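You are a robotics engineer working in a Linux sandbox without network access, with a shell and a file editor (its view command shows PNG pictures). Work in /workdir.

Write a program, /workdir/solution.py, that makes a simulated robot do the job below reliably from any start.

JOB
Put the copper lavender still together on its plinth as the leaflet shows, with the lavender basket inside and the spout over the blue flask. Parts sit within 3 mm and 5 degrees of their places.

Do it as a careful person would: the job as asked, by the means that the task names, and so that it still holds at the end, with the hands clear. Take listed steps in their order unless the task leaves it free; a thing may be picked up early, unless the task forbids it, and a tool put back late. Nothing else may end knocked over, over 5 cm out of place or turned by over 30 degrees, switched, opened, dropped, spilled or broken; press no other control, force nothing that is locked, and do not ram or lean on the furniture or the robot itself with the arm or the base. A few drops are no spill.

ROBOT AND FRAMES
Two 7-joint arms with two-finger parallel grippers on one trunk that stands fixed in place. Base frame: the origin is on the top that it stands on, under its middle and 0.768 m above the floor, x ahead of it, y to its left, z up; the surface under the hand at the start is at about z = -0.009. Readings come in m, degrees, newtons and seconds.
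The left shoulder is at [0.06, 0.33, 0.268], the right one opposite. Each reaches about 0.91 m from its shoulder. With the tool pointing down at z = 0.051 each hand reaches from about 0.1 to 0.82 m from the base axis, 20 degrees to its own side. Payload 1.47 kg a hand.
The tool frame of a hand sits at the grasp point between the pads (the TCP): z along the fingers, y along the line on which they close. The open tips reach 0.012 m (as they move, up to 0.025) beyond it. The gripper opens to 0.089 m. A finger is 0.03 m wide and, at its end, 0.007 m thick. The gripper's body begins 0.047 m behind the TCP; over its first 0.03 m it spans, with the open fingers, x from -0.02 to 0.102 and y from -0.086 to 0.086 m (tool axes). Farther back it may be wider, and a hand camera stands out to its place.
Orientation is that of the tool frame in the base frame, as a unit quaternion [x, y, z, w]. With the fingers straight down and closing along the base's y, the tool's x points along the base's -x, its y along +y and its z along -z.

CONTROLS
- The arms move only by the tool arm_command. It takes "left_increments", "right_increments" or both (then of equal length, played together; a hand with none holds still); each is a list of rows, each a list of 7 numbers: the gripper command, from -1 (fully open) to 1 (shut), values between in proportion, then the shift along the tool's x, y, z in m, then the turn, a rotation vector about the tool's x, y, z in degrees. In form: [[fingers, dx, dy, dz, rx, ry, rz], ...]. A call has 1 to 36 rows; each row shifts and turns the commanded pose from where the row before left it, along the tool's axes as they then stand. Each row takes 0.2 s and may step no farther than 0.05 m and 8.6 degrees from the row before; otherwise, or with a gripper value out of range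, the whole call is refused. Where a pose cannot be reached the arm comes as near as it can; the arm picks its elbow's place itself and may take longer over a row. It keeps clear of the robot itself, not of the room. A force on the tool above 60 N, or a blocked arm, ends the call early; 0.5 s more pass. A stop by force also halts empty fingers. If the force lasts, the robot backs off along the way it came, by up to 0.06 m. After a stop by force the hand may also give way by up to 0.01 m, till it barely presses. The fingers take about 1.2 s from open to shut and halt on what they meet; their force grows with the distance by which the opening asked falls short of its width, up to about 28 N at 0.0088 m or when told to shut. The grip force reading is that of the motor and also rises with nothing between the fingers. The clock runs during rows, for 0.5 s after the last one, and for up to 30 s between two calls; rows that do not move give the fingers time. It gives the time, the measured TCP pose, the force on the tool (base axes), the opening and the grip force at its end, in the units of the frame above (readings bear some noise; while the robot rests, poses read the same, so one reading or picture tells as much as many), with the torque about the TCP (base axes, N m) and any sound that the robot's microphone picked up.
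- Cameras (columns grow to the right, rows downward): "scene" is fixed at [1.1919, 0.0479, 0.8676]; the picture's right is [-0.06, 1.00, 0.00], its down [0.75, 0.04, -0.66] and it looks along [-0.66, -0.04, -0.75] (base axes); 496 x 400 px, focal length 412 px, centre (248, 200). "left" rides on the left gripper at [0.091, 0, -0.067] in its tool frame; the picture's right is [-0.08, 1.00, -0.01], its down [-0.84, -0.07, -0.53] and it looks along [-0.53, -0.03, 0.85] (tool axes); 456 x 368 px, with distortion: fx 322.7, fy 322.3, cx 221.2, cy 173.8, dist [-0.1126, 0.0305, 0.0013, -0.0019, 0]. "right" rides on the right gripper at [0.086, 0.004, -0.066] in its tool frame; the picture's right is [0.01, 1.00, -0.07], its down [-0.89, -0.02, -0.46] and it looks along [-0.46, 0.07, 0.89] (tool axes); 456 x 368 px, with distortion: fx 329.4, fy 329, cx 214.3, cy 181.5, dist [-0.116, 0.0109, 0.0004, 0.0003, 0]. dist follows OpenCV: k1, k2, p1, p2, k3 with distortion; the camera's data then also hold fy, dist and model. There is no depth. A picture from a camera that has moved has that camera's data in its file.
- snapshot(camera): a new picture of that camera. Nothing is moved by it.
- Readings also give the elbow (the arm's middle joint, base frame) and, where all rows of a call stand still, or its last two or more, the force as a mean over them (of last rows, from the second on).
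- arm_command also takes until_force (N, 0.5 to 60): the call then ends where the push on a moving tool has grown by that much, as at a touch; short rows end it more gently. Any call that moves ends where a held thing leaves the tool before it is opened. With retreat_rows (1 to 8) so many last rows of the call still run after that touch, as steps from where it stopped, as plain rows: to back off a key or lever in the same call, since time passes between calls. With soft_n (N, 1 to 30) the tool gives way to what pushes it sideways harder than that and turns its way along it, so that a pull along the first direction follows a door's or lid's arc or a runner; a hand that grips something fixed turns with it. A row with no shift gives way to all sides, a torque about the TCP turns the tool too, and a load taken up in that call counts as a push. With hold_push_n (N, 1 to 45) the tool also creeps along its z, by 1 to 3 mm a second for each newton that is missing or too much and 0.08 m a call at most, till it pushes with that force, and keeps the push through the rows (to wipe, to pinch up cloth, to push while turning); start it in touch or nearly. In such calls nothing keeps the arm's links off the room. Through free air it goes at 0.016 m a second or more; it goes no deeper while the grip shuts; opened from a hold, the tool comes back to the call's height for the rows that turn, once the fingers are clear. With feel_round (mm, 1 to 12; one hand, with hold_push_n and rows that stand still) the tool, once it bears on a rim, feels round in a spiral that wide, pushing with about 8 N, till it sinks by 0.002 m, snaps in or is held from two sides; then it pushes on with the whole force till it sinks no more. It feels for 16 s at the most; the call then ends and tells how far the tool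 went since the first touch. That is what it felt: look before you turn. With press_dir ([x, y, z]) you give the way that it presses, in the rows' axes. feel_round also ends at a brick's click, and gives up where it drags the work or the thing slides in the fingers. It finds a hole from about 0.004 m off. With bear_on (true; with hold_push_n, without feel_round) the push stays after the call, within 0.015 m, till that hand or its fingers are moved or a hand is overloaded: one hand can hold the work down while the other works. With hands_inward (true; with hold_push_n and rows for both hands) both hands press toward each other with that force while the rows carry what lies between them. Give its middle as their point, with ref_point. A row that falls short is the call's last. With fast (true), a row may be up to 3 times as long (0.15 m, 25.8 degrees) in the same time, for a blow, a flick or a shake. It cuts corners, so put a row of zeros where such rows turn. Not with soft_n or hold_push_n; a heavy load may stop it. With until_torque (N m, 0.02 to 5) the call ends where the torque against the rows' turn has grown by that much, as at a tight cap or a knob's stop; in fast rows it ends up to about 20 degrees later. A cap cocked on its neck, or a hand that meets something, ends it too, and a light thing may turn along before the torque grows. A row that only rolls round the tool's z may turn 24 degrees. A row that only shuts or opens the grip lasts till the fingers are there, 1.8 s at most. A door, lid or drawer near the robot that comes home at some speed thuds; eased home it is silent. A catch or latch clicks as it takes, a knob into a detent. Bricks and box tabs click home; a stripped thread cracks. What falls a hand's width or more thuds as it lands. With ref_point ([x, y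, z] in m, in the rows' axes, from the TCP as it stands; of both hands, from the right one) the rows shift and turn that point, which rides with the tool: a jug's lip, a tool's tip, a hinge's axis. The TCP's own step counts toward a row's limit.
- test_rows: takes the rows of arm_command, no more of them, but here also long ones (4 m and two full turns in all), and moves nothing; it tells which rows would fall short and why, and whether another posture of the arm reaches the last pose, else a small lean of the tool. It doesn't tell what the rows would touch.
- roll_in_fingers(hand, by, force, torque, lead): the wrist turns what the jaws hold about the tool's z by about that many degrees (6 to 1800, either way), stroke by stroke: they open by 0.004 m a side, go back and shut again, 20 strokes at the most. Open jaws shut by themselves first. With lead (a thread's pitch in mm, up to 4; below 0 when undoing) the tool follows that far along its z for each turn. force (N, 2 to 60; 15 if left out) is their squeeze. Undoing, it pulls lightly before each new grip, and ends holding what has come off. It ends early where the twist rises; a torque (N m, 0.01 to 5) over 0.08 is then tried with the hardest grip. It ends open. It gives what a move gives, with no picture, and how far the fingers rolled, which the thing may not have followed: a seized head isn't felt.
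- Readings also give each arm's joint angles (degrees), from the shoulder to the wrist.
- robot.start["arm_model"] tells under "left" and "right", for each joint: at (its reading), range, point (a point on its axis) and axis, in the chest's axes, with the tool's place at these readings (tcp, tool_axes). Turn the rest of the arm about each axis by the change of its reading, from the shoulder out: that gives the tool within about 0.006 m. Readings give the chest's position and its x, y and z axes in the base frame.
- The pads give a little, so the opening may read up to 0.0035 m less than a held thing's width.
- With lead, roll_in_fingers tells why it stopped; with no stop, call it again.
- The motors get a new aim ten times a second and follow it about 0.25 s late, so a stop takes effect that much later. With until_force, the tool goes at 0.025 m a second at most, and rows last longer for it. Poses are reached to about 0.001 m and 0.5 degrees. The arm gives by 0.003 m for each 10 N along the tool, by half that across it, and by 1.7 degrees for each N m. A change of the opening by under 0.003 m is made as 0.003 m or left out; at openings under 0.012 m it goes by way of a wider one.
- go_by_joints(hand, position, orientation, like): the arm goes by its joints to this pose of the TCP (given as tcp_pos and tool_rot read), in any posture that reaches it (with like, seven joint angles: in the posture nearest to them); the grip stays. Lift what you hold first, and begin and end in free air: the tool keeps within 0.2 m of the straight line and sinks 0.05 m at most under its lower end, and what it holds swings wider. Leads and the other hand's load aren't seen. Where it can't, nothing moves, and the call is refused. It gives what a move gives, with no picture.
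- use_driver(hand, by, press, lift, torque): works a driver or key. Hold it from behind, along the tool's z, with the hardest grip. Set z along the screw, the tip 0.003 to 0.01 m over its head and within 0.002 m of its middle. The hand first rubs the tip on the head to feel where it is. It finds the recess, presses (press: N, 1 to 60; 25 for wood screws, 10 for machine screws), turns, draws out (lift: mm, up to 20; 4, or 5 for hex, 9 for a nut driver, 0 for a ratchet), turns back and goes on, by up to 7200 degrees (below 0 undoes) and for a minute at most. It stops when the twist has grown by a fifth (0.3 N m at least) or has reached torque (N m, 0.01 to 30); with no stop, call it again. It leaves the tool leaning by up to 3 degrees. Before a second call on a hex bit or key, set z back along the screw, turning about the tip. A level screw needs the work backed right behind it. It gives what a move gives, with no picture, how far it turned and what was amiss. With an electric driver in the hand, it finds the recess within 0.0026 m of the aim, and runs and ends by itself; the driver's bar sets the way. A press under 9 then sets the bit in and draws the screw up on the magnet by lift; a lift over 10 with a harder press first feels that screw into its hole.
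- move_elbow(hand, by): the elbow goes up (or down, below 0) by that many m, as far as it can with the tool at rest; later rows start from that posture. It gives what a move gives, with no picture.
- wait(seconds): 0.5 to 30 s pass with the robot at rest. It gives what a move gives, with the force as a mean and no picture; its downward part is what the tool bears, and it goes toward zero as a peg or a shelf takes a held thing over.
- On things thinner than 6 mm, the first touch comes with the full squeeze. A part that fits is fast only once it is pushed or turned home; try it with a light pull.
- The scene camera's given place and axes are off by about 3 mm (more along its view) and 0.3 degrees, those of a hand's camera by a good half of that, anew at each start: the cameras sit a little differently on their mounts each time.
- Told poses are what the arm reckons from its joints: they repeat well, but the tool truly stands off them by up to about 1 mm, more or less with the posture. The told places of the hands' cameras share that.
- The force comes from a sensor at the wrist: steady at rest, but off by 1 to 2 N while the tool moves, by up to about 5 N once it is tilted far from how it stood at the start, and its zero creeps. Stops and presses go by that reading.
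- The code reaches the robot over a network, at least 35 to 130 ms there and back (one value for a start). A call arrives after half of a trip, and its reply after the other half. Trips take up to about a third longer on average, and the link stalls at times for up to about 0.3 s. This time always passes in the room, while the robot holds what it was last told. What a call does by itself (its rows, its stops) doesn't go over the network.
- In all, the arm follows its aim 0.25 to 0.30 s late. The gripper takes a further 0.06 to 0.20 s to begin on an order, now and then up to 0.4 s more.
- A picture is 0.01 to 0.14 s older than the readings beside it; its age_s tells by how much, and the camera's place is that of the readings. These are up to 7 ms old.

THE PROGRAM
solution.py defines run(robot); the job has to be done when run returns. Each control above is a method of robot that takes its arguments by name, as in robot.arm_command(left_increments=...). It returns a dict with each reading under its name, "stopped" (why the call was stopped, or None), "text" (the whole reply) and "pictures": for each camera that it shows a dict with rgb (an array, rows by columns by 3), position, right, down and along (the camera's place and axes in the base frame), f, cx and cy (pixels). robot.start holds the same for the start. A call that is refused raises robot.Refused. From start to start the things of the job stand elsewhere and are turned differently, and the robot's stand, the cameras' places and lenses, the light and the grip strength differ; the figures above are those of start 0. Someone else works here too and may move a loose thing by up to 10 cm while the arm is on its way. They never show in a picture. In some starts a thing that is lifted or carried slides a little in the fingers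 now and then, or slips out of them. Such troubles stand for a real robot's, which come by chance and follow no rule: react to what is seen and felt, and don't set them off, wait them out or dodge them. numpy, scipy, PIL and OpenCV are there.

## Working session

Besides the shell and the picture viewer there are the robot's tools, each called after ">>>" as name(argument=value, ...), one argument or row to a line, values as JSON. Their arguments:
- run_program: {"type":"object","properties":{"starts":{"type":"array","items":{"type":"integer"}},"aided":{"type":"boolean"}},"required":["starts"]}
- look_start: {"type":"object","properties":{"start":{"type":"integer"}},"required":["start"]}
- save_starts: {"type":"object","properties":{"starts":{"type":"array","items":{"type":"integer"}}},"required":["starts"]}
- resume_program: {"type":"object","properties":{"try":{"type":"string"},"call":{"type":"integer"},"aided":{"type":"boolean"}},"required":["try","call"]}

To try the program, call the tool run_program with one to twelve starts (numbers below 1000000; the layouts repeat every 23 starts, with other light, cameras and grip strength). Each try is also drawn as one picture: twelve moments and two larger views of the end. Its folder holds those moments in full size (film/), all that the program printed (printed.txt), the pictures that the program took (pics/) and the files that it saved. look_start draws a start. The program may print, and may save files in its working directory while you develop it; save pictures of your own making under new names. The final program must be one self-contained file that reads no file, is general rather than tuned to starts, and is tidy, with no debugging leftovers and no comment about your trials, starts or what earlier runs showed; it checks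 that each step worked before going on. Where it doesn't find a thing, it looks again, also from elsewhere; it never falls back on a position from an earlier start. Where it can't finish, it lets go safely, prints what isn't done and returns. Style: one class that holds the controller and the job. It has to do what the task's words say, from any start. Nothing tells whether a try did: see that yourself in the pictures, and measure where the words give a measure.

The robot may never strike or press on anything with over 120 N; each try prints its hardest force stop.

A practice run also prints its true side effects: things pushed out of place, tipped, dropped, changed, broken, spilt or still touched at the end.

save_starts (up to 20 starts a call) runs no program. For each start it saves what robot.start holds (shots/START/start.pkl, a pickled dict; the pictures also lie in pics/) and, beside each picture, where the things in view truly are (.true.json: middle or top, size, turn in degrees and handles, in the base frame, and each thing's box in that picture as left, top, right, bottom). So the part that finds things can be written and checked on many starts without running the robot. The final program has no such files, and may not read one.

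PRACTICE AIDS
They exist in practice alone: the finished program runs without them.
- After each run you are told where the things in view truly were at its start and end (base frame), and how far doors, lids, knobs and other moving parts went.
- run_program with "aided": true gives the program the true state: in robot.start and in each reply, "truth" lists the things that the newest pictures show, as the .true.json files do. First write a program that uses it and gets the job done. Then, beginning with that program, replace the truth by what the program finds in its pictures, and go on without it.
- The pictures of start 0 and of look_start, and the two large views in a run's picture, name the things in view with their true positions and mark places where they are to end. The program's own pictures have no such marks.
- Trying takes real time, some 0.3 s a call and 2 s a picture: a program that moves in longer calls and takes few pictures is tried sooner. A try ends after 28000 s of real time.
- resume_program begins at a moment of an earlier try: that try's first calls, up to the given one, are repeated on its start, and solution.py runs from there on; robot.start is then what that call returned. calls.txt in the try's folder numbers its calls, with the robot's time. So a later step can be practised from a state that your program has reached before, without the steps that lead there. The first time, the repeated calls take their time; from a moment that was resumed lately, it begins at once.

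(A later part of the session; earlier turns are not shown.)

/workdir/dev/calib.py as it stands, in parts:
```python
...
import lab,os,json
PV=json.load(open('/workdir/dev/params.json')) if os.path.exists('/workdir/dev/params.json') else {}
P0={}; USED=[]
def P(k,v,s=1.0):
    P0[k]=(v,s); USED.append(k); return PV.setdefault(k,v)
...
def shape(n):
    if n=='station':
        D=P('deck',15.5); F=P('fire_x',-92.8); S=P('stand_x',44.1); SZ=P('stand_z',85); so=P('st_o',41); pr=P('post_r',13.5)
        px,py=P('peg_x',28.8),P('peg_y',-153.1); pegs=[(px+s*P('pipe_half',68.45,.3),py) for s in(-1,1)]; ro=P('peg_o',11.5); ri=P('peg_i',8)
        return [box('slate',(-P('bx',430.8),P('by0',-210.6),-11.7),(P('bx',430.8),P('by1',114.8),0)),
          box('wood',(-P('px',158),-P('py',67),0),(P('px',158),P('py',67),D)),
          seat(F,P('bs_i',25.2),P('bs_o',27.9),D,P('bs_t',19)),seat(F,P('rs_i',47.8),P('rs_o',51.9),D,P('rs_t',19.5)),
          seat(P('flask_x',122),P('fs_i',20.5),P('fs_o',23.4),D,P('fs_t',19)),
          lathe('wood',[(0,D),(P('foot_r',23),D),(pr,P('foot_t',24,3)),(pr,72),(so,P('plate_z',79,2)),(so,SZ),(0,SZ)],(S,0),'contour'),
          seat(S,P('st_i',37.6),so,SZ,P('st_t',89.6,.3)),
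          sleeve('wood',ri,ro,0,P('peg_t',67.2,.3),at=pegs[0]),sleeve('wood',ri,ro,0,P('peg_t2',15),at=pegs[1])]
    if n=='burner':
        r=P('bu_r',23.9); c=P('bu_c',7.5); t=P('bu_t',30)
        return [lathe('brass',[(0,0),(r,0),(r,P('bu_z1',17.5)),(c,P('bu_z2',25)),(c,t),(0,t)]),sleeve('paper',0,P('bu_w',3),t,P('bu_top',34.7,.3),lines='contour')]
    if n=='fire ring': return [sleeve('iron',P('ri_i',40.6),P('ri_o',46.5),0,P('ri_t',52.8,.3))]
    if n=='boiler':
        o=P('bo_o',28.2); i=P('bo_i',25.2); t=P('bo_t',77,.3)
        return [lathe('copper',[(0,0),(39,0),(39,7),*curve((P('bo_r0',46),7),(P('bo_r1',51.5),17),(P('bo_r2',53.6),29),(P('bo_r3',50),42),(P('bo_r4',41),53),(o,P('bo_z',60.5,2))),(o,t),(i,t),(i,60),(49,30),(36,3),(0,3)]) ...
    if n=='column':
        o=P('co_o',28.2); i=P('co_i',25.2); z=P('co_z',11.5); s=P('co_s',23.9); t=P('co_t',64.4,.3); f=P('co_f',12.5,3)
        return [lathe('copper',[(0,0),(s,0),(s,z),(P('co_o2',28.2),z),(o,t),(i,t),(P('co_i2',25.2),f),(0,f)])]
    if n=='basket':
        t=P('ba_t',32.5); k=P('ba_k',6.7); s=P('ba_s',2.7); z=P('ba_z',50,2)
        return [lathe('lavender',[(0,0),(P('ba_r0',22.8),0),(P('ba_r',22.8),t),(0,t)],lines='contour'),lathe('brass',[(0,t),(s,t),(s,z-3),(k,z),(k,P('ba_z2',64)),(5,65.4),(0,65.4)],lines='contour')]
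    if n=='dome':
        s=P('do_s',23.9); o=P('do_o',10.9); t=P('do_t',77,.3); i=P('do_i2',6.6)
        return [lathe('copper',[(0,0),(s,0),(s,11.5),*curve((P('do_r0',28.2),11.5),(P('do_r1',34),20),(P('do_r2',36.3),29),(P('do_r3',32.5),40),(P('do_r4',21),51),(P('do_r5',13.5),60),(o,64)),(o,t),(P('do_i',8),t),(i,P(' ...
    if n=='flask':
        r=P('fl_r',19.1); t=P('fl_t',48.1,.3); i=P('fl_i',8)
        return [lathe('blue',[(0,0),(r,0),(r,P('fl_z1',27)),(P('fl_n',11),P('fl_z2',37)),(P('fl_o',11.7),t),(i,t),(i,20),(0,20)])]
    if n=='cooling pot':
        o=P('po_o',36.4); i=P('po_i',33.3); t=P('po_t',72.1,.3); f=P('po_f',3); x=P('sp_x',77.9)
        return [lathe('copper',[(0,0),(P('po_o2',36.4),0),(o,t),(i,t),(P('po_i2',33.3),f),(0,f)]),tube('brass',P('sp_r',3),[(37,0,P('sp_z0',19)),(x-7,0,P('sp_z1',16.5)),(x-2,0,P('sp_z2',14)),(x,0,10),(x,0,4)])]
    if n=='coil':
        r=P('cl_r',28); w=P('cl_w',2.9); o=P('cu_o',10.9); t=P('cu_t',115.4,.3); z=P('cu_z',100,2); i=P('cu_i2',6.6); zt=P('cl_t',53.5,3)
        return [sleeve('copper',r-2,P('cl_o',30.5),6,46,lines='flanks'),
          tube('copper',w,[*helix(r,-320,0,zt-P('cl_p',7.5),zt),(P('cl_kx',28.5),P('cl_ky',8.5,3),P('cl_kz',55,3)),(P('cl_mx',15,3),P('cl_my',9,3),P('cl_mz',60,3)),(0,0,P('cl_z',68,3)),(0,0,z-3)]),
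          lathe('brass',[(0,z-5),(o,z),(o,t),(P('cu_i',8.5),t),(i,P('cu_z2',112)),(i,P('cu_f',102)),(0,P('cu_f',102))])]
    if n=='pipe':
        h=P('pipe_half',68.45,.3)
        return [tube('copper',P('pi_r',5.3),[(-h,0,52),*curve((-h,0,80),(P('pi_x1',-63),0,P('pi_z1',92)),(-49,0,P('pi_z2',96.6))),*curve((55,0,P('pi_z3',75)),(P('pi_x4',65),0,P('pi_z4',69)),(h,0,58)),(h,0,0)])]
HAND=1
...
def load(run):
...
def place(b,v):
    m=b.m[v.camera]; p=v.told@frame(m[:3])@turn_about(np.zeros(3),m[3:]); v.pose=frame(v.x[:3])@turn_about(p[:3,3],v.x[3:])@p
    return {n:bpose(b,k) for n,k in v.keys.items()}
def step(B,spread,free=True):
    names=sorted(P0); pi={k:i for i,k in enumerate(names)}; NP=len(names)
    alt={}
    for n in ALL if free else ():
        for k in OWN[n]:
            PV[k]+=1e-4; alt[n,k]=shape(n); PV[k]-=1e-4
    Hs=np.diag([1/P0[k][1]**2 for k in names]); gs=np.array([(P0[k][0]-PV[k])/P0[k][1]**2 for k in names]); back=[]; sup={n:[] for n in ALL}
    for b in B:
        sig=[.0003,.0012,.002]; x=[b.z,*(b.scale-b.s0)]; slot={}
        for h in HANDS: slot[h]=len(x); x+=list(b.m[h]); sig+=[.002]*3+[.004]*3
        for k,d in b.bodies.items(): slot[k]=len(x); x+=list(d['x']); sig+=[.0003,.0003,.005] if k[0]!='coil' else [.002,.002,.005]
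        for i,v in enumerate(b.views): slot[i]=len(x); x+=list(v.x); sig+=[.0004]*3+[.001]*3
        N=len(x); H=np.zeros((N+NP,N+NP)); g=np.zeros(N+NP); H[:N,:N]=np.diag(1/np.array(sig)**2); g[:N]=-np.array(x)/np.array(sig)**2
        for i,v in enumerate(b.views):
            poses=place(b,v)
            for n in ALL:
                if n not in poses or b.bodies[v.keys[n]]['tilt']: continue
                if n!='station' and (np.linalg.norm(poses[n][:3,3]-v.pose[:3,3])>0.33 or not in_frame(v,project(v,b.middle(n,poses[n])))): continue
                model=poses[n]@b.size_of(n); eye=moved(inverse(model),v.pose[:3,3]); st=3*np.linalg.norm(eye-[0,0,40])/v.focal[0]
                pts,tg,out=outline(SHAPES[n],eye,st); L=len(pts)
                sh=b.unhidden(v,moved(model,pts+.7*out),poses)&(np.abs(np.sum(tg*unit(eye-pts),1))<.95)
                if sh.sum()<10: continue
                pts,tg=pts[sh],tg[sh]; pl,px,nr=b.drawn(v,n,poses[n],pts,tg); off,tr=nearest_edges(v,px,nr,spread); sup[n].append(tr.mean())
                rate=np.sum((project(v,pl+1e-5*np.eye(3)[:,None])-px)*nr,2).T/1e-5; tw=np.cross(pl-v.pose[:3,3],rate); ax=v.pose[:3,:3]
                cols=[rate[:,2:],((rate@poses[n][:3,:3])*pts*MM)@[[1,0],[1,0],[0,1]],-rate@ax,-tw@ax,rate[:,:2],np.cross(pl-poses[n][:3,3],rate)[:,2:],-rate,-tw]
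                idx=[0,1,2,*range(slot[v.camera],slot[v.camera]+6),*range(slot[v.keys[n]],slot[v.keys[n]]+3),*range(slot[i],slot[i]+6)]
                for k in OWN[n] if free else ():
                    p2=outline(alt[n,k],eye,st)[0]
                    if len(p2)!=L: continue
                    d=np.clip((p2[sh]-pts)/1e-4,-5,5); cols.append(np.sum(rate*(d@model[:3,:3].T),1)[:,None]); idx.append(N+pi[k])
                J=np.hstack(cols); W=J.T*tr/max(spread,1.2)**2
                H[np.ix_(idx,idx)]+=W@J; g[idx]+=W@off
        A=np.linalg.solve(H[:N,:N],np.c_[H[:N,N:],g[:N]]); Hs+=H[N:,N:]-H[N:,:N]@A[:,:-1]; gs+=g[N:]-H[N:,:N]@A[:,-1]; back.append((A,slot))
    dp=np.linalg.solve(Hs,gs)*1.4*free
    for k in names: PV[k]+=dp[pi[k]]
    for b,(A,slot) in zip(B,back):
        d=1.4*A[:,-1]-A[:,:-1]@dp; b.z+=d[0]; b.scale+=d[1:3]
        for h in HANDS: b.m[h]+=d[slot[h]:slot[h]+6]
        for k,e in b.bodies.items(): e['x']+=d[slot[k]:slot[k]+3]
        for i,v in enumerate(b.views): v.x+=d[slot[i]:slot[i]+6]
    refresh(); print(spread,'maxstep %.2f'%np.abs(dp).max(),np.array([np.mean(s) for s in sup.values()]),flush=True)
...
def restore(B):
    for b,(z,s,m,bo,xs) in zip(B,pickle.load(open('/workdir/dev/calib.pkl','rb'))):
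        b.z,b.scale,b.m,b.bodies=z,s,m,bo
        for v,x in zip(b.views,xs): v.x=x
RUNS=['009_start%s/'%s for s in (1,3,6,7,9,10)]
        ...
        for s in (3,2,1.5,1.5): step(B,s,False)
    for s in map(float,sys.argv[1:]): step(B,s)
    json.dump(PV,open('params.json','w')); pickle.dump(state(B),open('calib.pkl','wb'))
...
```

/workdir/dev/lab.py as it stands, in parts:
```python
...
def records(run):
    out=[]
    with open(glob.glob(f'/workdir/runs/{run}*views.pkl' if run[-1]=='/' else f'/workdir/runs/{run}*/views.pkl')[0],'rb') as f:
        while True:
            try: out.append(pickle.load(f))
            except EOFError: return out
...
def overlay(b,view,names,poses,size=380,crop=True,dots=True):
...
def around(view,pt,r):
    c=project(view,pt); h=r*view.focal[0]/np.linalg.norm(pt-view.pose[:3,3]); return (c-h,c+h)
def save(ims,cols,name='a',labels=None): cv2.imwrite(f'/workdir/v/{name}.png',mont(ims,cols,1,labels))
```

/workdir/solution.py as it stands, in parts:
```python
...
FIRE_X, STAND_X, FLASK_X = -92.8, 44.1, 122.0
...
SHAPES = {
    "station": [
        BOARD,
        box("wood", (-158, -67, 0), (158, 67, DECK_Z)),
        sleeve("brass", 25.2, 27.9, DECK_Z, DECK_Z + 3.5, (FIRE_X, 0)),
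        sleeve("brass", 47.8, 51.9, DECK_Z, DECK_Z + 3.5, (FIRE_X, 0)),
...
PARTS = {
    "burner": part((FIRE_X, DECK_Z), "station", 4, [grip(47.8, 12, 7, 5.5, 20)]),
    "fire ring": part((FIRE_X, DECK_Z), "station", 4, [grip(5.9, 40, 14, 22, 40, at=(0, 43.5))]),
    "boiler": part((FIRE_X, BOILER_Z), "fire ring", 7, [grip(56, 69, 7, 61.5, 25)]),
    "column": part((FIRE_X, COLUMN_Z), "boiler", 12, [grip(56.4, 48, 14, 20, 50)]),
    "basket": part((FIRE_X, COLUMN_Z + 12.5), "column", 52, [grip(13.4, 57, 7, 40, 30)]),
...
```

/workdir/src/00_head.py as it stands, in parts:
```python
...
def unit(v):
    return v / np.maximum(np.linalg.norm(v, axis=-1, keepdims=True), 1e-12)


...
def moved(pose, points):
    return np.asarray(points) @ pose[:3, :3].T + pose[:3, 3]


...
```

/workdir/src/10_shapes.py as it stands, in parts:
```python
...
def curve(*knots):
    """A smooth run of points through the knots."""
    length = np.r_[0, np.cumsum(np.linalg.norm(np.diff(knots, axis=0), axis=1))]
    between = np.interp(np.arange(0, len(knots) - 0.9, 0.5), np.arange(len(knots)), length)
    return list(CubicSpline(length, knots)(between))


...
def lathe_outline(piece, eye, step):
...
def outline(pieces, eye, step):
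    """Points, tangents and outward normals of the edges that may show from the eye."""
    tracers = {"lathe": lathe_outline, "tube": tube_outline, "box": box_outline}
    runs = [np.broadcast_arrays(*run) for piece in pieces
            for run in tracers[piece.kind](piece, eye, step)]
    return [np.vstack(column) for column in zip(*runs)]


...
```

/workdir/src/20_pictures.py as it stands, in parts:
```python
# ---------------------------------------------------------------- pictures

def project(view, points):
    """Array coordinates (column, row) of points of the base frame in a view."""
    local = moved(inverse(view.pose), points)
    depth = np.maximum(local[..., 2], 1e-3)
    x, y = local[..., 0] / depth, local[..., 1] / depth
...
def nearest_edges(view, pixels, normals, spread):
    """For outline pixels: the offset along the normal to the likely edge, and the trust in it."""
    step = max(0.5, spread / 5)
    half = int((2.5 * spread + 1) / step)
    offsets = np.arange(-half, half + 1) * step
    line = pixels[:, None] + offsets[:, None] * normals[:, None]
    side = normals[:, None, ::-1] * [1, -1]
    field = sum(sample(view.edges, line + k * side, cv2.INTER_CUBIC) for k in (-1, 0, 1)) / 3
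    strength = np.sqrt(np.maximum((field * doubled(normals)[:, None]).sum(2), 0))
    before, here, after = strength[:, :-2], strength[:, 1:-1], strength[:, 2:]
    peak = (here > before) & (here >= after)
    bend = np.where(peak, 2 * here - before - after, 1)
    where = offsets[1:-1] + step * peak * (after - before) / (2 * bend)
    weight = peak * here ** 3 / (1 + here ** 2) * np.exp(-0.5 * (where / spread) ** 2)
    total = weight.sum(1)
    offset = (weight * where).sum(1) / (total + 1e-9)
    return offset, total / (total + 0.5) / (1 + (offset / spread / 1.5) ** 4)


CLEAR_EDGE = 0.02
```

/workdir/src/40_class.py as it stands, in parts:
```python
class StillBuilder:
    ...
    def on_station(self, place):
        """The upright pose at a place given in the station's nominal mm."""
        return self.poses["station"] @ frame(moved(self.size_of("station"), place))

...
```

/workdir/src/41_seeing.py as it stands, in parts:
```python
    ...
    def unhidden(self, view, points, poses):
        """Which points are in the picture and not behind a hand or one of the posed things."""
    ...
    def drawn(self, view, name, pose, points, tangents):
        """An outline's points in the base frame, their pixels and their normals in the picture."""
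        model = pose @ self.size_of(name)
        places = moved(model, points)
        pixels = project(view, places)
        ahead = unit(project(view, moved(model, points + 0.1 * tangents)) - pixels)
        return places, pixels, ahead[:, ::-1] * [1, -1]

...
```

```bash
cat /tmp/bash_jobs.1000/1d341af36b51/stdout; cd /workdir/dev; cat > t.py <<'EOF'
from calib import *
B=[load(r) for r in RUNS]; restore(B)
ims=[]
for n in PARTS:
  for b,j in((B[1],1),(B[2],2)):
    v=[v for v in b.views if v.rec['tag']=='part:'+n][j]
    P_=place(b,v); ims.append(overlay(b,v,[n],P_,310))
b=B[3]; v=[v for v in b.views if v.rec['tag']=='close'][3]; b.poses=P_=place(b,v)
for pt,r in (((FIRE_X,0,18),.07),((STAND_X,0,55),.06),((FLASK_X,0,18),.05),((0,-67,10),.05)): ims.append(overlay(b,v,['station'],P_,310,around(v,b.on_station(pt)[:3,3],r)))
save(ims,6)
EOF
python3 t.py
```

```text
1.2 maxstep 0.71 [0.84 0.85 0.78 0.79 0.83 0.85 0.85 0.77 0.83 0.78 0.8 ]
1.0 maxstep 0.71 [0.81 0.82 0.74 0.75 0.77 0.82 0.83 0.75 0.79 0.74 0.77]
1.0 maxstep 2.62 [0.81 0.82 0.74 0.74 0.77 0.82 0.83 0.75 0.79 0.74 0.77]
1.0 maxstep 0.68 [0.8  0.82 0.74 0.74 0.77 0.82 0.83 0.75 0.79 0.74 0.77]
1.0 maxstep 0.71 [0.81 0.82 0.75 0.74 0.77 0.82 0.83 0.75 0.79 0.74 0.77]
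station bs_i=25.92 bs_o=26.29 bs_t=19.85 bx=429.91 by0=-209.95 by1=113.77 deck=16.35 fire_x=-91.81 flask_x=120.16 foot_r=26.69 foot_t=28.84 fs_i=22.16 fs_o=22.77 fs_t=19.69 peg_i=7.25 peg_o=12.10 peg_t=66.81 peg_t2=14.52 peg_x=28.66 peg_y=-153.26 pipe_half=67.07 plate_z=83.40 post_r=14.18 px=156.88 py=66.01 rs_i=49.14 rs_o=50.89 rs_t=21.11 st_i=37.64 st_o=40.02 st_t=89.10 stand_x=42.55 stand_z=83.43
burner bu_c=6.85 bu_r=23.73 bu_t=29.09 bu_top=33.73 bu_w=3.13 bu_z1=18.12 bu_z2=21.45
fire ring ri_i=43.21 ri_o=45.80 ri_t=52.51
boiler bo_i=24.49 bo_o=24.64 bo_r0=46.86 bo_r1=51.59 bo_r2=53.07 bo_r3=49.60 bo_r4=39.07 bo_t=75.73 bo_z=61.77
column co_f=11.11 co_i=26.63 co_i2=25.51 co_o=26.84 co_o2=27.91 co_s=22.98 co_t=65.05 co_z=10.60
basket ba_k=6.18 ba_r=21.14 ba_r0=22.38 ba_s=2.52 ba_t=34.45 ba_z=49.53 ba_z2=62.71
dome do_i=8.47 do_i2=8.41 do_o=10.86 do_r0=28.54 do_r1=34.18 do_r2=35.90 do_r3=31.19 do_r4=18.74 do_r5=10.86 do_s=22.74 do_t=76.82 do_z=74.09
flask fl_i=8.13 fl_n=8.70 fl_o=8.13 fl_r=18.78 fl_t=47.60 fl_z1=27.81 fl_z2=34.91
cooling pot po_f=3.10 po_i=34.31 po_i2=33.76 po_o=34.33 po_o2=35.81 po_t=72.06 sp_r=2.17 sp_x=77.01 sp_z0=17.37 sp_z1=14.77 sp_z2=13.46
coil cl_kx=25.06 cl_ky=12.48 cl_kz=56.21 cl_mx=11.60 cl_my=9.64 cl_mz=63.84 cl_o=31.39 cl_p=8.87 cl_r=28.68 cl_t=57.18 cl_w=1.77 cl_z=66.00 cu_f=100.46 cu_i=8.41 cu_i2=8.69 cu_o=10.83 cu_t=115.57 cu_z=100.71 cu_z2=111.21
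pipe pi_r=4.97 pi_x1=-61.19 pi_x4=63.49 pi_z1=91.05 pi_z2=96.18 pi_z3=75.03 pi_z4=68.25 pipe_half=67.07
z 0.20 [ 0.05 -0.13] [ 2.05 -0.26  0.81 -0.05  0.05 -0.11] [ 1.89 -0.94  2.5  -0.1  -0.05 -0.08] [0.25 0.33 0.32 0.59 0.68 0.5 ]
z 0.68 [-0.07 -0.29] [ 0.47 -0.28 -0.85 -0.07 -0.04 -0.02] [ 0.84 -1.16 -1.89 -0.09  0.22  0.33] [0.31 0.42 0.36 0.89 0.73 0.49]
z 0.51 [ 0.   -0.51] [ 2.32 -2.47  1.75 -0.07  0.05  0.02] [ 0.61 -1.99 -1.34 -0.04 -0.08 -0.03] [0.31 0.42 0.33 0.66 0.81 0.75]
z 0.50 [ 0.12 -0.81] [ 0.72 -0.46  1.18  0.09  0.07  0.1 ] [-1.01 -0.88  2.06 -0.23 -0.02  0.08] [0.31 0.23 0.32 0.75 0.89 0.68]
z 0.25 [-0.1  -0.32] [ 0.68  1.19 -0.22  0.03  0.08 -0.04] [-1.38 -3.38 -2.45 -0.17 -0.16 -0.1 ] [0.28 0.23 0.3  0.97 0.62 0.53]
z -0.25 [-0.08 -0.73] [ 2.59  0.71  1.48  0.05  0.07 -0.13] [-0.06 -1.75 -0.29 -0.17 -0.09  0.02] [0.33 0.3  0.29 0.81 1.12 0.53]
```

View /workdir/v/a.png

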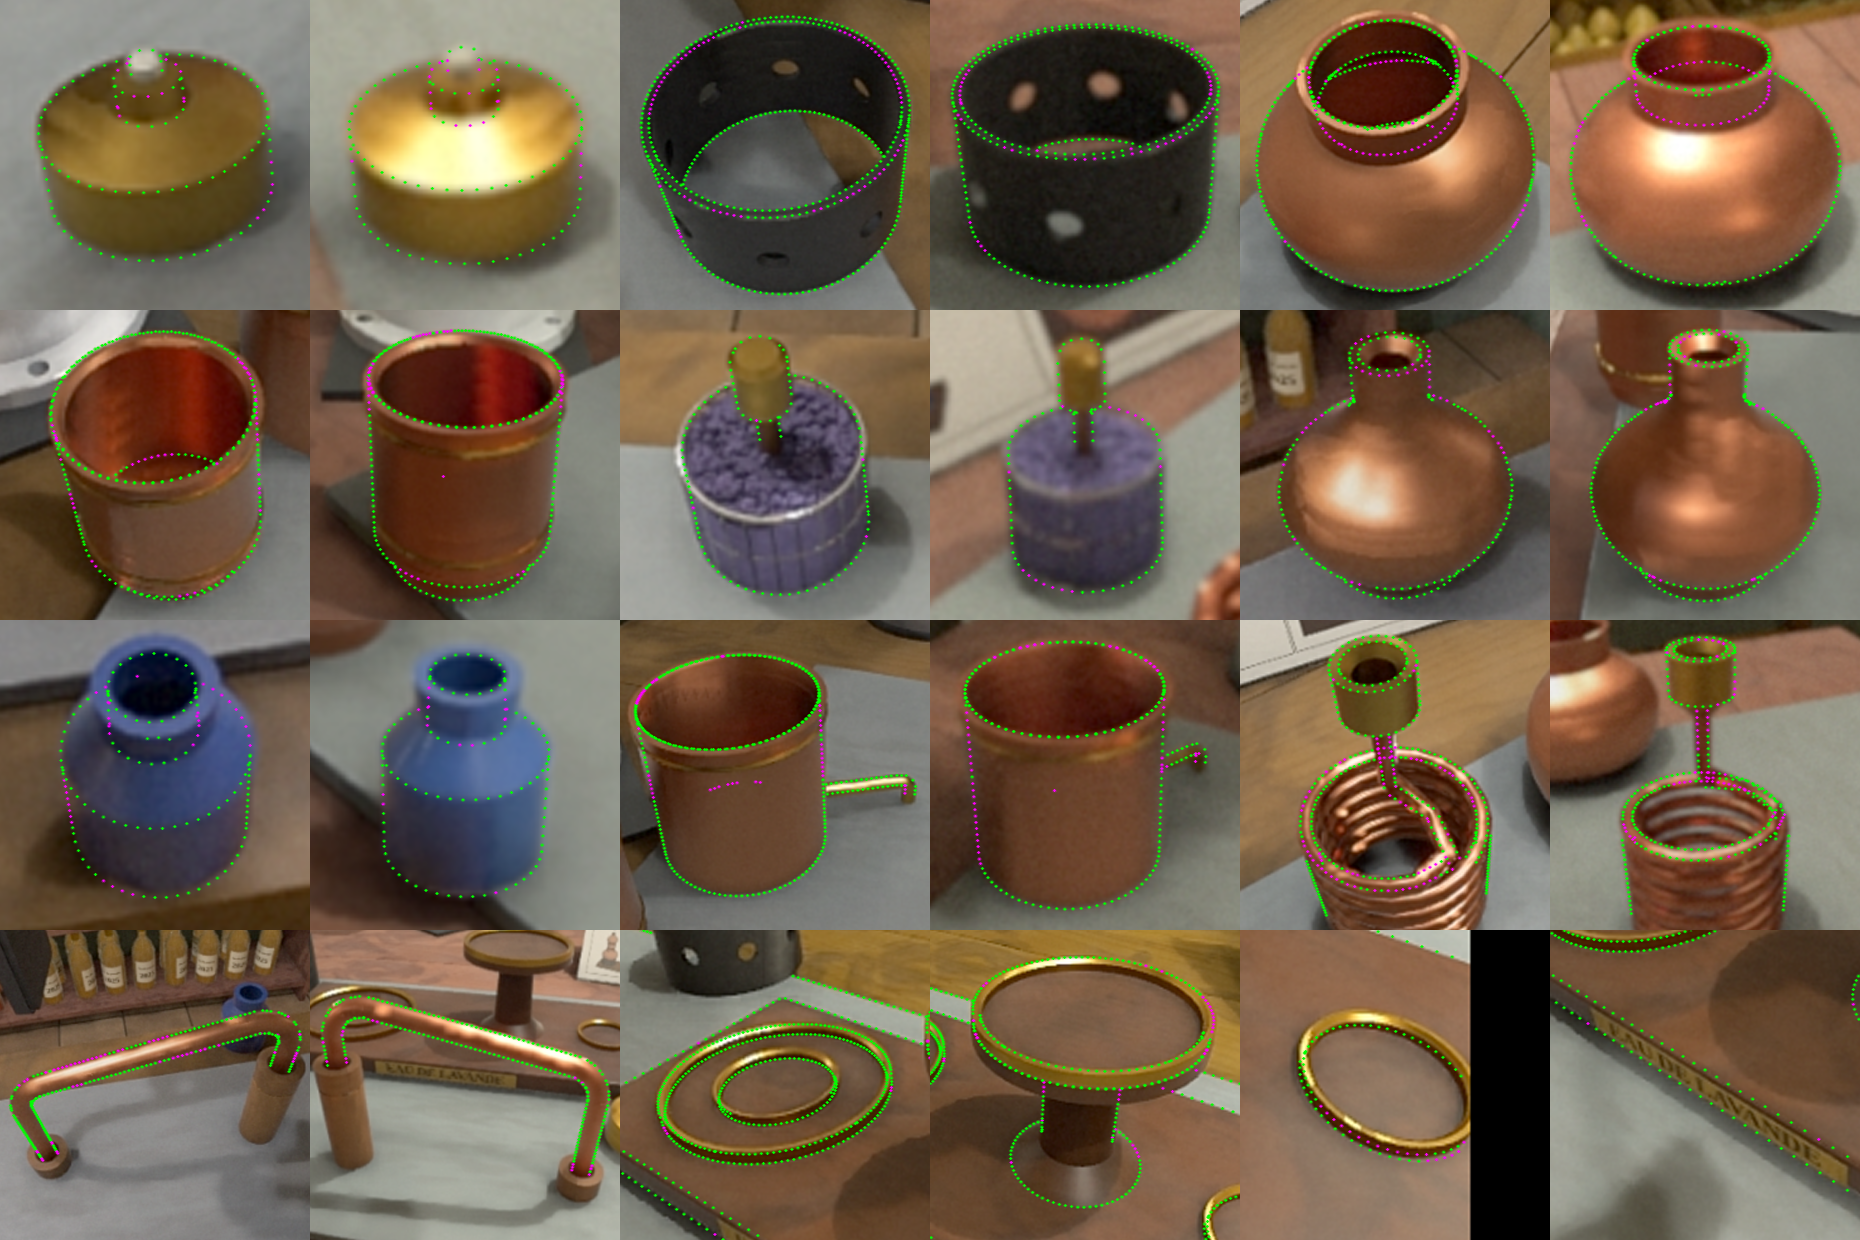

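```bash
cd /workdir && python3 - <<'EOF'
s=open('src/20_pictures.py').read()
s=s.replace('''    weight = peak * here ** 3 / (1 + here ** 2) * np.exp(-0.5 * (where / spread) ** 2)
    total = weight.sum(1)
    offset = (weight * where).sum(1) / (total + 1e-9)
    return offset, total / (total + 0.5) / (1 + (offset / spread / 1.5) ** 4)
''','''    weight = peak * here ** 2 / (1 + here ** 2) * np.exp(-0.25 * (where / spread) ** 2)
    offset = (weight ** 2 * where).sum(1) / ((weight ** 2).sum(1) + 1e-9)
    return offset, weight.max(1)
''')
s=s.replace('''

CLEAR_EDGE = 0.02

''','\n\n').replace('''pictures

def project''','''pictures

CLEAR_EDGE = 0.02


def project''')
open('src/20_pictures.py','w').write(s)
s=open('dev/calib.py').read()
s=s.replace("def step(B,spread,free=True):","CACHE={}\ndef step(B,spread,free=True):")
old=s[s.index("                pts,tg,out=outline(SHAPES[n],eye,st)"):s.index("pl,px,nr=b.drawn(v,n,poses[n],pts,tg); off")]
s=s.replace(old,'''                if (id(v),n) not in CACHE:
                    runs=[outline([q],eye,st) if q.kind!='lathe' or list(lathe_outline(q,eye,st)) else [np.zeros((0,3))]*3 for q in SHAPES[n]]
                    pts,tg,out=[np.vstack(c) for c in zip(*runs)]
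                    sh=b.unhidden(v,moved(model,pts+.7*out),poses)&(np.abs(np.sum(tg*unit(eye-pts),1))<.95)
                    D=[]
                    for k in OWN[n]:
                        d=[]
                        for q,q2,r in zip(SHAPES[n],alt[n,k],runs):
                            same=all(np.array_equal(getattr(q,a,0),getattr(q2,a,0)) for a in('profile','at','low','high','path'))
                            p2=r[0] if same or not len(r[0]) else outline([q2],eye,st)[0]
                            d.append(np.clip((p2-r[0])/1e-4,-5,5) if len(p2)==len(r[0]) else 0*r[0])
                        D.append(np.vstack(d)[sh])
                    CACHE[id(v),n]=pts[sh],tg[sh],np.array(D,np.float32),np.array([PV[k] for k in OWN[n]])
                pts,tg,D,pv=CACHE[id(v),n]
                if len(pts)<10: continue
                pts=pts+np.tensordot(np.array([PV[k] for k in OWN[n]])-pv,D,1); ''')
old=s[s.index("                for k in OWN[n] if free else ():\n                    p2"):s.index("                J=np.hstack")]
s=s.replace(old,"                cols.append(np.sum((rate@model[:3,:3])*D,2).T); idx+=[N+pi[k] for k in OWN[n]]\n")
s=s.replace("for s in map(float,sys.argv[1:]): step(B,s)","for j,s in enumerate(map(float,sys.argv[1:])):\n        if j%4==0: CACHE.clear()\n        step(B,s)")
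s=s.replace(">0.33 or",">0.26 or").replace("P('cl_w',2.9)","P('cl_w',2.7,.001)").replace("*1.4*free","*1.2").replace("1.4*A","1.2*A")
s=s.replace("*curve((-h,0,80),(P('pi_x1',-63)","*curve((-h,0,70),(P('pi_x0',-67.5),0,82),(P('pi_x1',-63)").replace("P('pi_z4',69)),(h,0,58))","P('pi_z4',69)),(P('pi_x5',67.8),0,55),(h,0,30))")
open('dev/calib.py','w').write(s)
import json
p=json.load(open('dev/params.json'))
p.update(bs_i=24.8,bs_o=27.6,bs_t=20,fs_i=20.2,fs_o=23,fs_t=20,rs_i=47.6,rs_o=51,plate_z=78.5,stand_z=84.5,st_i=37.2,st_o=40.3,foot_r=24,foot_t=24,ri_i=40.8,bo_o=27.8,bo_i=24.6,bo_t=76.6,bo_z=61,co_i=24.6,co_o=27.8,co_t=64.2,co_i2=24.6,ba_r=22.3,ba_t=33,do_i2=6.4,fl_n=10.6,fl_o=11.4,fl_i=8,po_i=33.2,po_o=36,po_i2=33.2,sp_r=2.7,cl_w=2.7,cl_r=28.2,cl_t=55,cu_i2=6.4,cu_f=102,bu_z2=23.5,bu_top=34.3)
json.dump(p,open('dev/params.json','w'))
EOF
cd dev; time python3 calib.py .8 .8 .7 .7 .6 .6 .6 .6 .6 .6 .6 .6 | tail -19; python3 t.py
```

```text
0.6 maxstep 0.26 [0.78 0.8  0.67 0.73 0.73 0.73 0.77 0.8  0.82 0.61 0.66]
0.6 maxstep 0.20 [0.78 0.8  0.67 0.73 0.73 0.73 0.77 0.8  0.82 0.61 0.66]
station bs_i=25.09 bs_o=27.41 bs_t=22.55 bx=430.60 by0=-210.34 by1=113.97 deck=16.30 fire_x=-91.16 flask_x=120.01 foot_r=26.59 foot_t=35.38 fs_i=20.51 fs_o=22.65 fs_t=22.57 peg_i=7.27 peg_o=12.13 peg_t=66.86 peg_t2=14.61 peg_x=28.75 peg_y=-153.52 pipe_half=67.20 plate_z=78.24 post_r=14.12 px=157.06 py=66.15 rs_i=47.96 rs_o=50.79 rs_t=23.37 st_i=37.79 st_o=40.87 st_t=89.49 stand_x=43.21 stand_z=84.11
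burner bu_c=6.75 bu_r=23.88 bu_t=29.06 bu_top=34.03 bu_w=3.07 bu_z1=18.13 bu_z2=21.05
fire ring ri_i=42.92 ri_o=46.31 ri_t=51.13
boiler bo_i=25.41 bo_o=28.11 bo_r0=46.92 bo_r1=51.56 bo_r2=53.21 bo_r3=49.43 bo_r4=39.91 bo_t=77.38 bo_z=60.82
column co_f=12.55 co_i=25.55 co_i2=24.83 co_o=28.20 co_o2=27.11 co_s=22.77 co_t=64.05 co_z=9.91
basket ba_k=6.30 ba_r=22.61 ba_r0=22.48 ba_s=2.45 ba_t=31.61 ba_z=49.52 ba_z2=62.87
dome do_i=8.52 do_i2=5.74 do_o=10.97 do_r0=28.71 do_r1=34.27 do_r2=36.03 do_r3=31.23 do_r4=19.09 do_r5=10.53 do_s=22.71 do_t=76.73 do_z=73.37
flask fl_i=8.24 fl_n=11.22 fl_o=11.97 fl_r=18.91 fl_t=47.42 fl_z1=27.54 fl_z2=37.40
cooling pot po_f=2.40 po_i=34.44 po_i2=34.15 po_o=37.35 po_o2=35.79 po_t=71.80 sp_r=3.00 sp_x=76.79 sp_z0=18.23 sp_z1=14.43 sp_z2=13.48
coil cl_kx=25.29 cl_ky=11.60 cl_kz=54.68 cl_mx=12.62 cl_my=10.14 cl_mz=61.99 cl_o=31.55 cl_p=8.43 cl_r=28.89 cl_t=55.38 cl_w=2.70 cl_z=67.91 cu_f=100.18 cu_i=8.43 cu_i2=5.80 cu_o=10.93 cu_t=115.47 cu_z=100.73 cu_z2=112.00
pipe pi_r=5.30 pi_x0=-66.38 pi_x1=-61.25 pi_x4=63.94 pi_x5=67.69 pi_z1=90.45 pi_z2=95.98 pi_z3=75.11 pi_z4=68.03 pipe_half=67.20
z 0.21 [-0.09  0.01] [ 1.8  -0.31  0.5  -0.07  0.1  -0.1 ] [ 2.07 -0.79  2.25 -0.09 -0.07 -0.07] [0.23 0.3  0.21 0.45 0.59 0.32]
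z 0.54 [-0.19 -0.24] [ 0.58 -0.5  -0.98 -0.14 -0.06 -0.03] [ 0.98 -1.2  -2.1  -0.09  0.18  0.32] [0.26 0.38 0.29 0.84 0.66 0.42]
z 0.26 [-0.13 -0.35] [ 2.04 -2.63  2.03 -0.09  0.08  0.05] [ 0.54 -2.29 -1.33 -0.09 -0.07 -0.02] [0.21 0.34 0.25 0.57 0.72 0.52]
z 0.52 [ 0.   -0.67] [ 0.61 -0.46  0.96  0.08  0.09  0.07] [-1.01 -0.67  1.68 -0.21 -0.03  0.07] [0.21 0.28 0.25 0.59 0.72 0.51]
z 0.17 [-0.26 -0.37] [ 0.85  0.69 -0.26 -0.07  0.03 -0.05] [-1.49 -3.17 -2.51 -0.14 -0.15 -0.11] [0.23 0.24 0.26 0.59 0.42 0.37]
z -0.02 [-0.26 -0.57] [ 2.66  0.8   1.4   0.03  0.06 -0.15] [ 0.05 -1.45 -0.66 -0.15 -0.12  0.02] [0.29 0.31 0.25 0.65 0.93 0.41]
real	0m49.398s
user	1m17.100s
sys	0m0.589s
```

View /workdir/v/a.png

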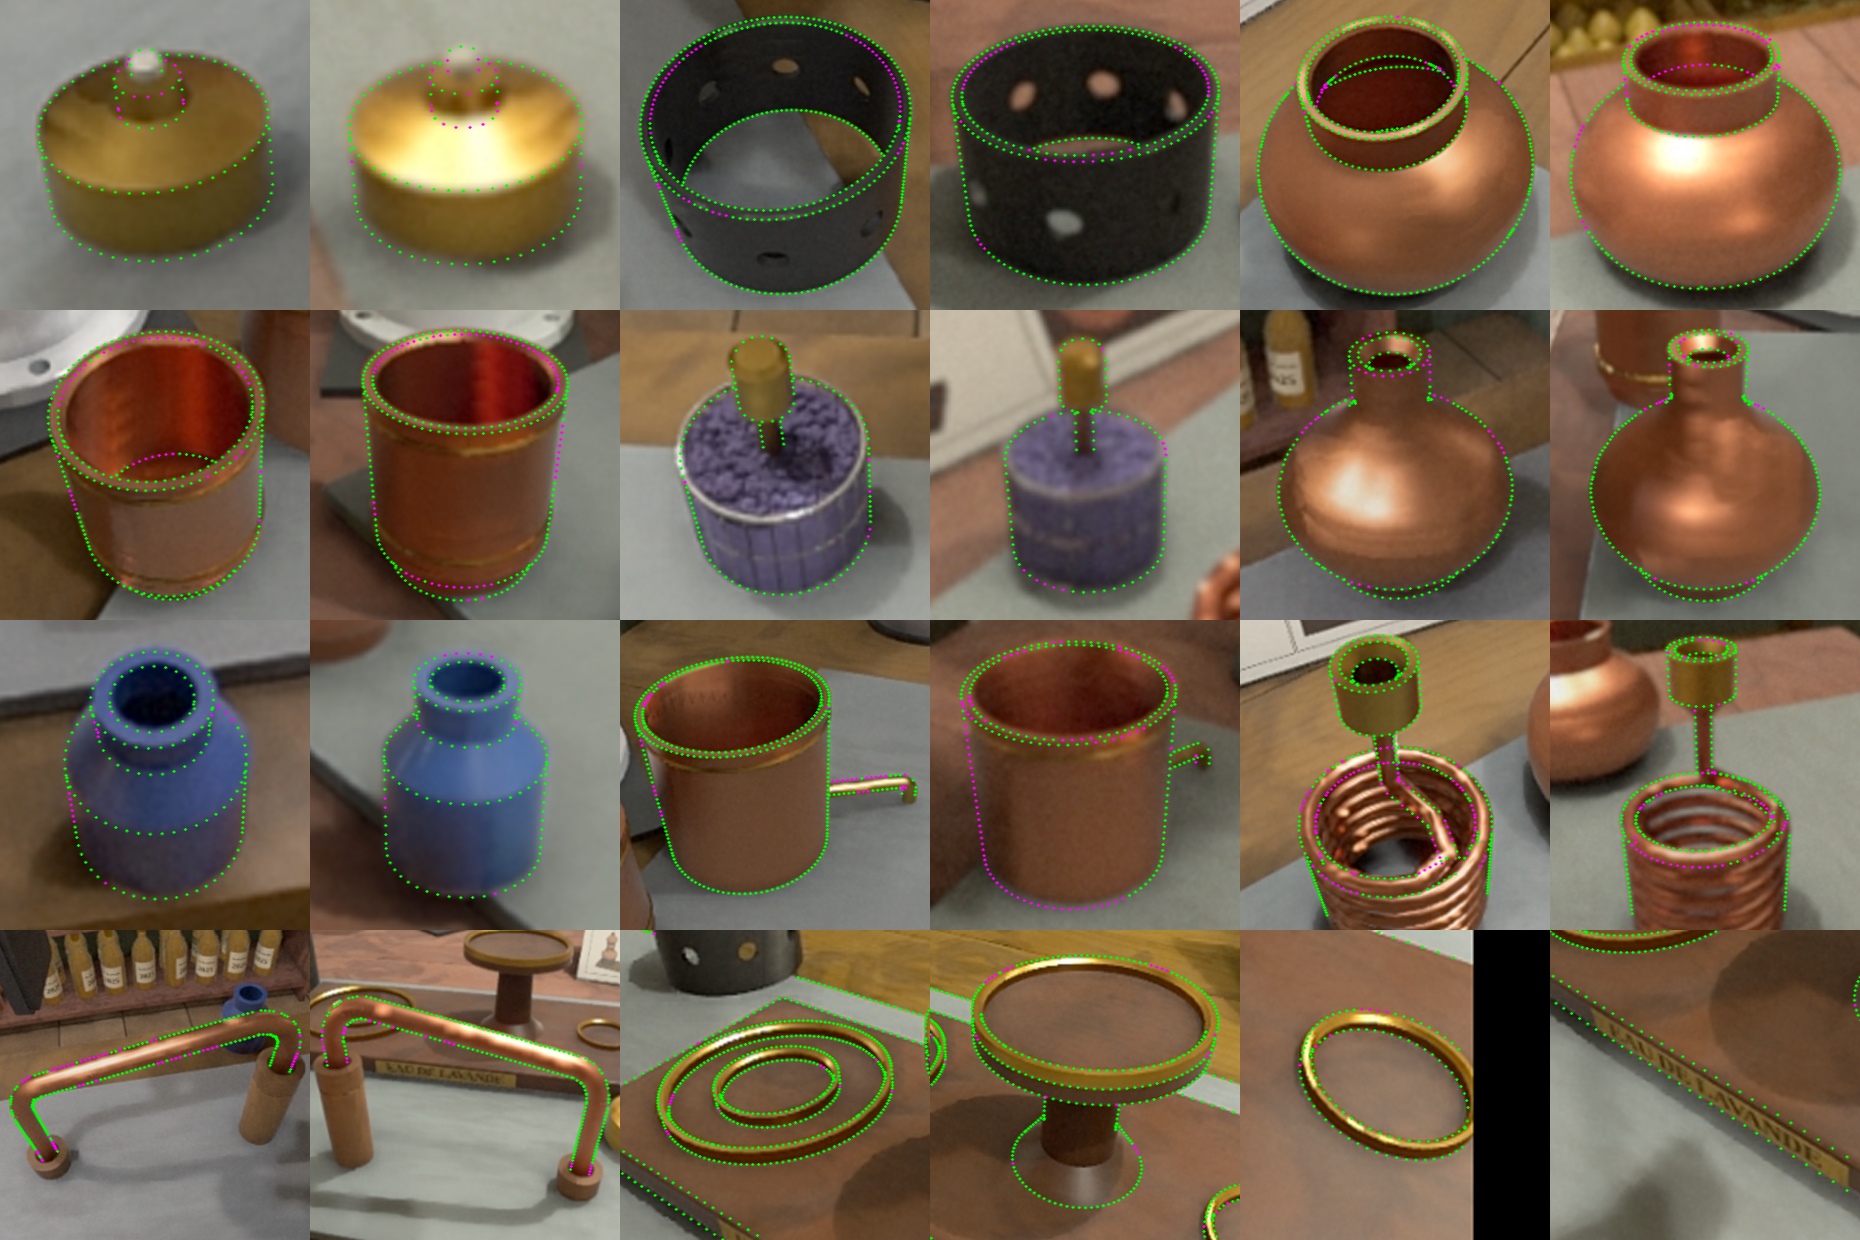

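```bash
cd /workdir && python3 - <<'EOF'
s=open('dev/calib.py').read()
s=s.replace("P('foot_t',24,3)","P('foot_t',25,.001)").replace("P('ri_t',52.8,.3))]","P('ri_t',52.8,.3),lines='contour')]")
s=s.replace("(i,t),(i,60),(49,30)","(i,t),(i,P('bo_z2',58)),(49,30)")
s=s.replace("(P('co_o2',28.2),z),(o,t),(i,t),(P('co_i2',25.2),f)","(P('co_o2',28.2),z),(P('co_o2',28.2),55),(o,60),(o,t),(i,t),(P('co_i2',25.2),59),(P('co_i2',25.2),f)")
s=s.replace("(P('po_o2',36.4),0),(o,t),(i,t),(P('po_i2',33.3),f)","(P('po_o2',36.4),0),(P('po_o2',36.4),62),(o,68),(o,t),(i,t),(P('po_i2',33.3),66),(P('po_i2',33.3),f)")
open('dev/calib.py','w').write(s)
import json
p=json.load(open('dev/params.json'))
p.update(foot_t=25,foot_r=24,ri_t=52.5,cu_f=102)
json.dump(p,open('dev/params.json','w'))
EOF
cd dev; python3 calib.py .7 .7 .7 .7 .6 .6 .6 .6 .6 .6 .6 .6 .6 .6 .6 .6 | tail -18; cat > t2.py <<'EOF'
from lab import *
R=records('008')
for n in('burner','fire ring','boiler','column','station'): print(n,R[16]['truth'][n]['foot_top_z'],R[-1]['truth'][n])
for i in (20,24,30,34,40,44,50,54): r=R[i]; print(r['tag'],r['reading'][r['camera']+'_tcp_pos'])
EOF
python3 t2.py
```

```text
0.6 maxstep 0.13 [0.78 0.8  0.8  0.76 0.75 0.73 0.77 0.8  0.81 0.62 0.66]
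station bs_i=25.08 bs_o=27.40 bs_t=22.57 bx=430.59 by0=-210.33 by1=113.97 deck=16.30 fire_x=-91.17 flask_x=119.98 foot_r=26.58 foot_t=25.00 fs_i=20.52 fs_o=22.65 fs_t=22.59 peg_i=7.27 peg_o=12.13 peg_t=66.86 peg_t2=14.62 peg_x=28.73 peg_y=-153.51 pipe_half=67.20 plate_z=78.25 post_r=14.31 px=157.08 py=66.15 rs_i=47.96 rs_o=50.78 rs_t=23.39 st_i=37.79 st_o=40.87 st_t=89.49 stand_x=43.18 stand_z=84.11
burner bu_c=6.75 bu_r=23.88 bu_t=29.05 bu_top=34.03 bu_w=3.07 bu_z1=18.13 bu_z2=21.05
fire ring ri_i=43.07 ri_o=46.13 ri_t=51.63
boiler bo_i=25.49 bo_o=28.16 bo_r0=46.83 bo_r1=51.80 bo_r2=53.33 bo_r3=49.24 bo_r4=39.84 bo_t=77.14 bo_z=60.51 bo_z2=57.78
column co_f=12.50 co_i=25.58 co_i2=23.56 co_o=28.27 co_o2=27.37 co_s=22.78 co_t=64.01 co_z=10.25
basket ba_k=6.30 ba_r=22.62 ba_r0=22.47 ba_s=2.46 ba_t=31.54 ba_z=49.53 ba_z2=62.85
dome do_i=8.51 do_i2=5.74 do_o=10.96 do_r0=28.97 do_r1=34.24 do_r2=36.02 do_r3=31.24 do_r4=19.08 do_r5=10.50 do_s=22.65 do_t=76.71 do_z=73.35
flask fl_i=8.24 fl_n=11.23 fl_o=11.97 fl_r=18.92 fl_t=47.42 fl_z1=27.54 fl_z2=37.42
cooling pot po_f=2.24 po_i=34.51 po_i2=34.11 po_o=37.45 po_o2=36.17 po_t=71.58 sp_r=3.00 sp_x=76.88 sp_z0=18.00 sp_z1=14.18 sp_z2=13.38
coil cl_kx=25.09 cl_ky=11.64 cl_kz=55.13 cl_mx=11.13 cl_my=9.78 cl_mz=61.99 cl_o=31.54 cl_p=8.41 cl_r=28.89 cl_t=55.40 cl_w=2.70 cl_z=67.88 cu_f=100.19 cu_i=8.43 cu_i2=5.81 cu_o=10.93 cu_t=115.48 cu_z=100.75 cu_z2=112.00
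pipe pi_r=5.30 pi_x0=-66.38 pi_x1=-61.24 pi_x4=63.93 pi_x5=67.69 pi_z1=90.44 pi_z2=95.97 pi_z3=75.11 pi_z4=68.03 pipe_half=67.20
z 0.22 [-0.09 -0.  ] [ 1.79 -0.3   0.5  -0.07  0.1  -0.1 ] [ 2.08 -0.79  2.27 -0.09 -0.08 -0.07] [0.23 0.3  0.2  0.44 0.58 0.32]
z 0.51 [-0.18 -0.21] [ 0.57 -0.53 -0.98 -0.14 -0.06 -0.03] [ 0.99 -1.21 -2.09 -0.09  0.18  0.32] [0.27 0.38 0.29 0.83 0.64 0.41]
z 0.25 [-0.12 -0.33] [ 2.04 -2.64  2.02 -0.1   0.08  0.05] [ 0.54 -2.29 -1.35 -0.09 -0.07 -0.02] [0.21 0.34 0.25 0.58 0.7  0.51]
z 0.51 [ 0.01 -0.67] [ 0.61 -0.47  0.99  0.07  0.09  0.07] [-1.01 -0.69  1.71 -0.22 -0.03  0.07] [0.21 0.28 0.24 0.58 0.71 0.5 ]
z 0.16 [-0.25 -0.36] [ 0.87  0.66 -0.25 -0.08  0.03 -0.05] [-1.49 -3.16 -2.53 -0.14 -0.15 -0.11] [0.23 0.23 0.26 0.62 0.42 0.36]
z -0.03 [-0.26 -0.54] [ 2.64  0.84  1.41  0.03  0.07 -0.15] [ 0.05 -1.45 -0.65 -0.15 -0.12  0.02] [0.29 0.31 0.25 0.66 0.92 0.41]
burner [0.005, 0.039] {'name': 'spirit burner', 'centre': [0.495, -0.122, 0.039], 'size': [0.048, 0.048, 0.033], 'yaw': 108.0, 'tilt': 0, 'foot_top_z': [0.022, 0.056]}
fire ring [0.005, 0.057] {'name': 'iron fire ring', 'centre': [0.496, -0.122, 0.048], 'size': [0.093, 0.093, 0.051], 'yaw': 15.0, 'tilt': 0, 'foot_top_z': [0.022, 0.073]}
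boiler [0.005, 0.08] {'name': 'copper boiler', 'centre': [0.496, -0.122, 0.101], 'size': [0.107, 0.104, 0.074], 'yaw': -170.0, 'tilt': 0, 'foot_top_z': [0.064, 0.138]}
column [0.005, 0.068] {'name': 'copper column', 'centre': [0.496, -0.123, 0.158], 'size': [0.056, 0.056, 0.062], 'yaw': 32.0, 'tilt': 0, 'foot_top_z': [0.127, 0.189]}
station [0.005, 0.092] {'name': 'still plinth', 'centre': [0.492, -0.031, 0.049], 'size': [0.315, 0.134, 0.086], 'yaw': 92.0, 'tilt': 0, 'foot_top_z': [0.005, 0.092]}
pick:burner [0.6523, 0.1876, 0.0357]
put:burner [0.4952, -0.1223, 0.0523]
pick:fire ring [0.4254, -0.3065, 0.0565]
put:fire ring [0.5369, -0.1332, 0.0743]
pick:boiler [0.3982, 0.3096, 0.0865]
put:boiler [0.4955, -0.1238, 0.1461]
pick:column [0.6938, -0.2956, 0.0629]
put:column [0.4964, -0.1221, 0.1846]
```

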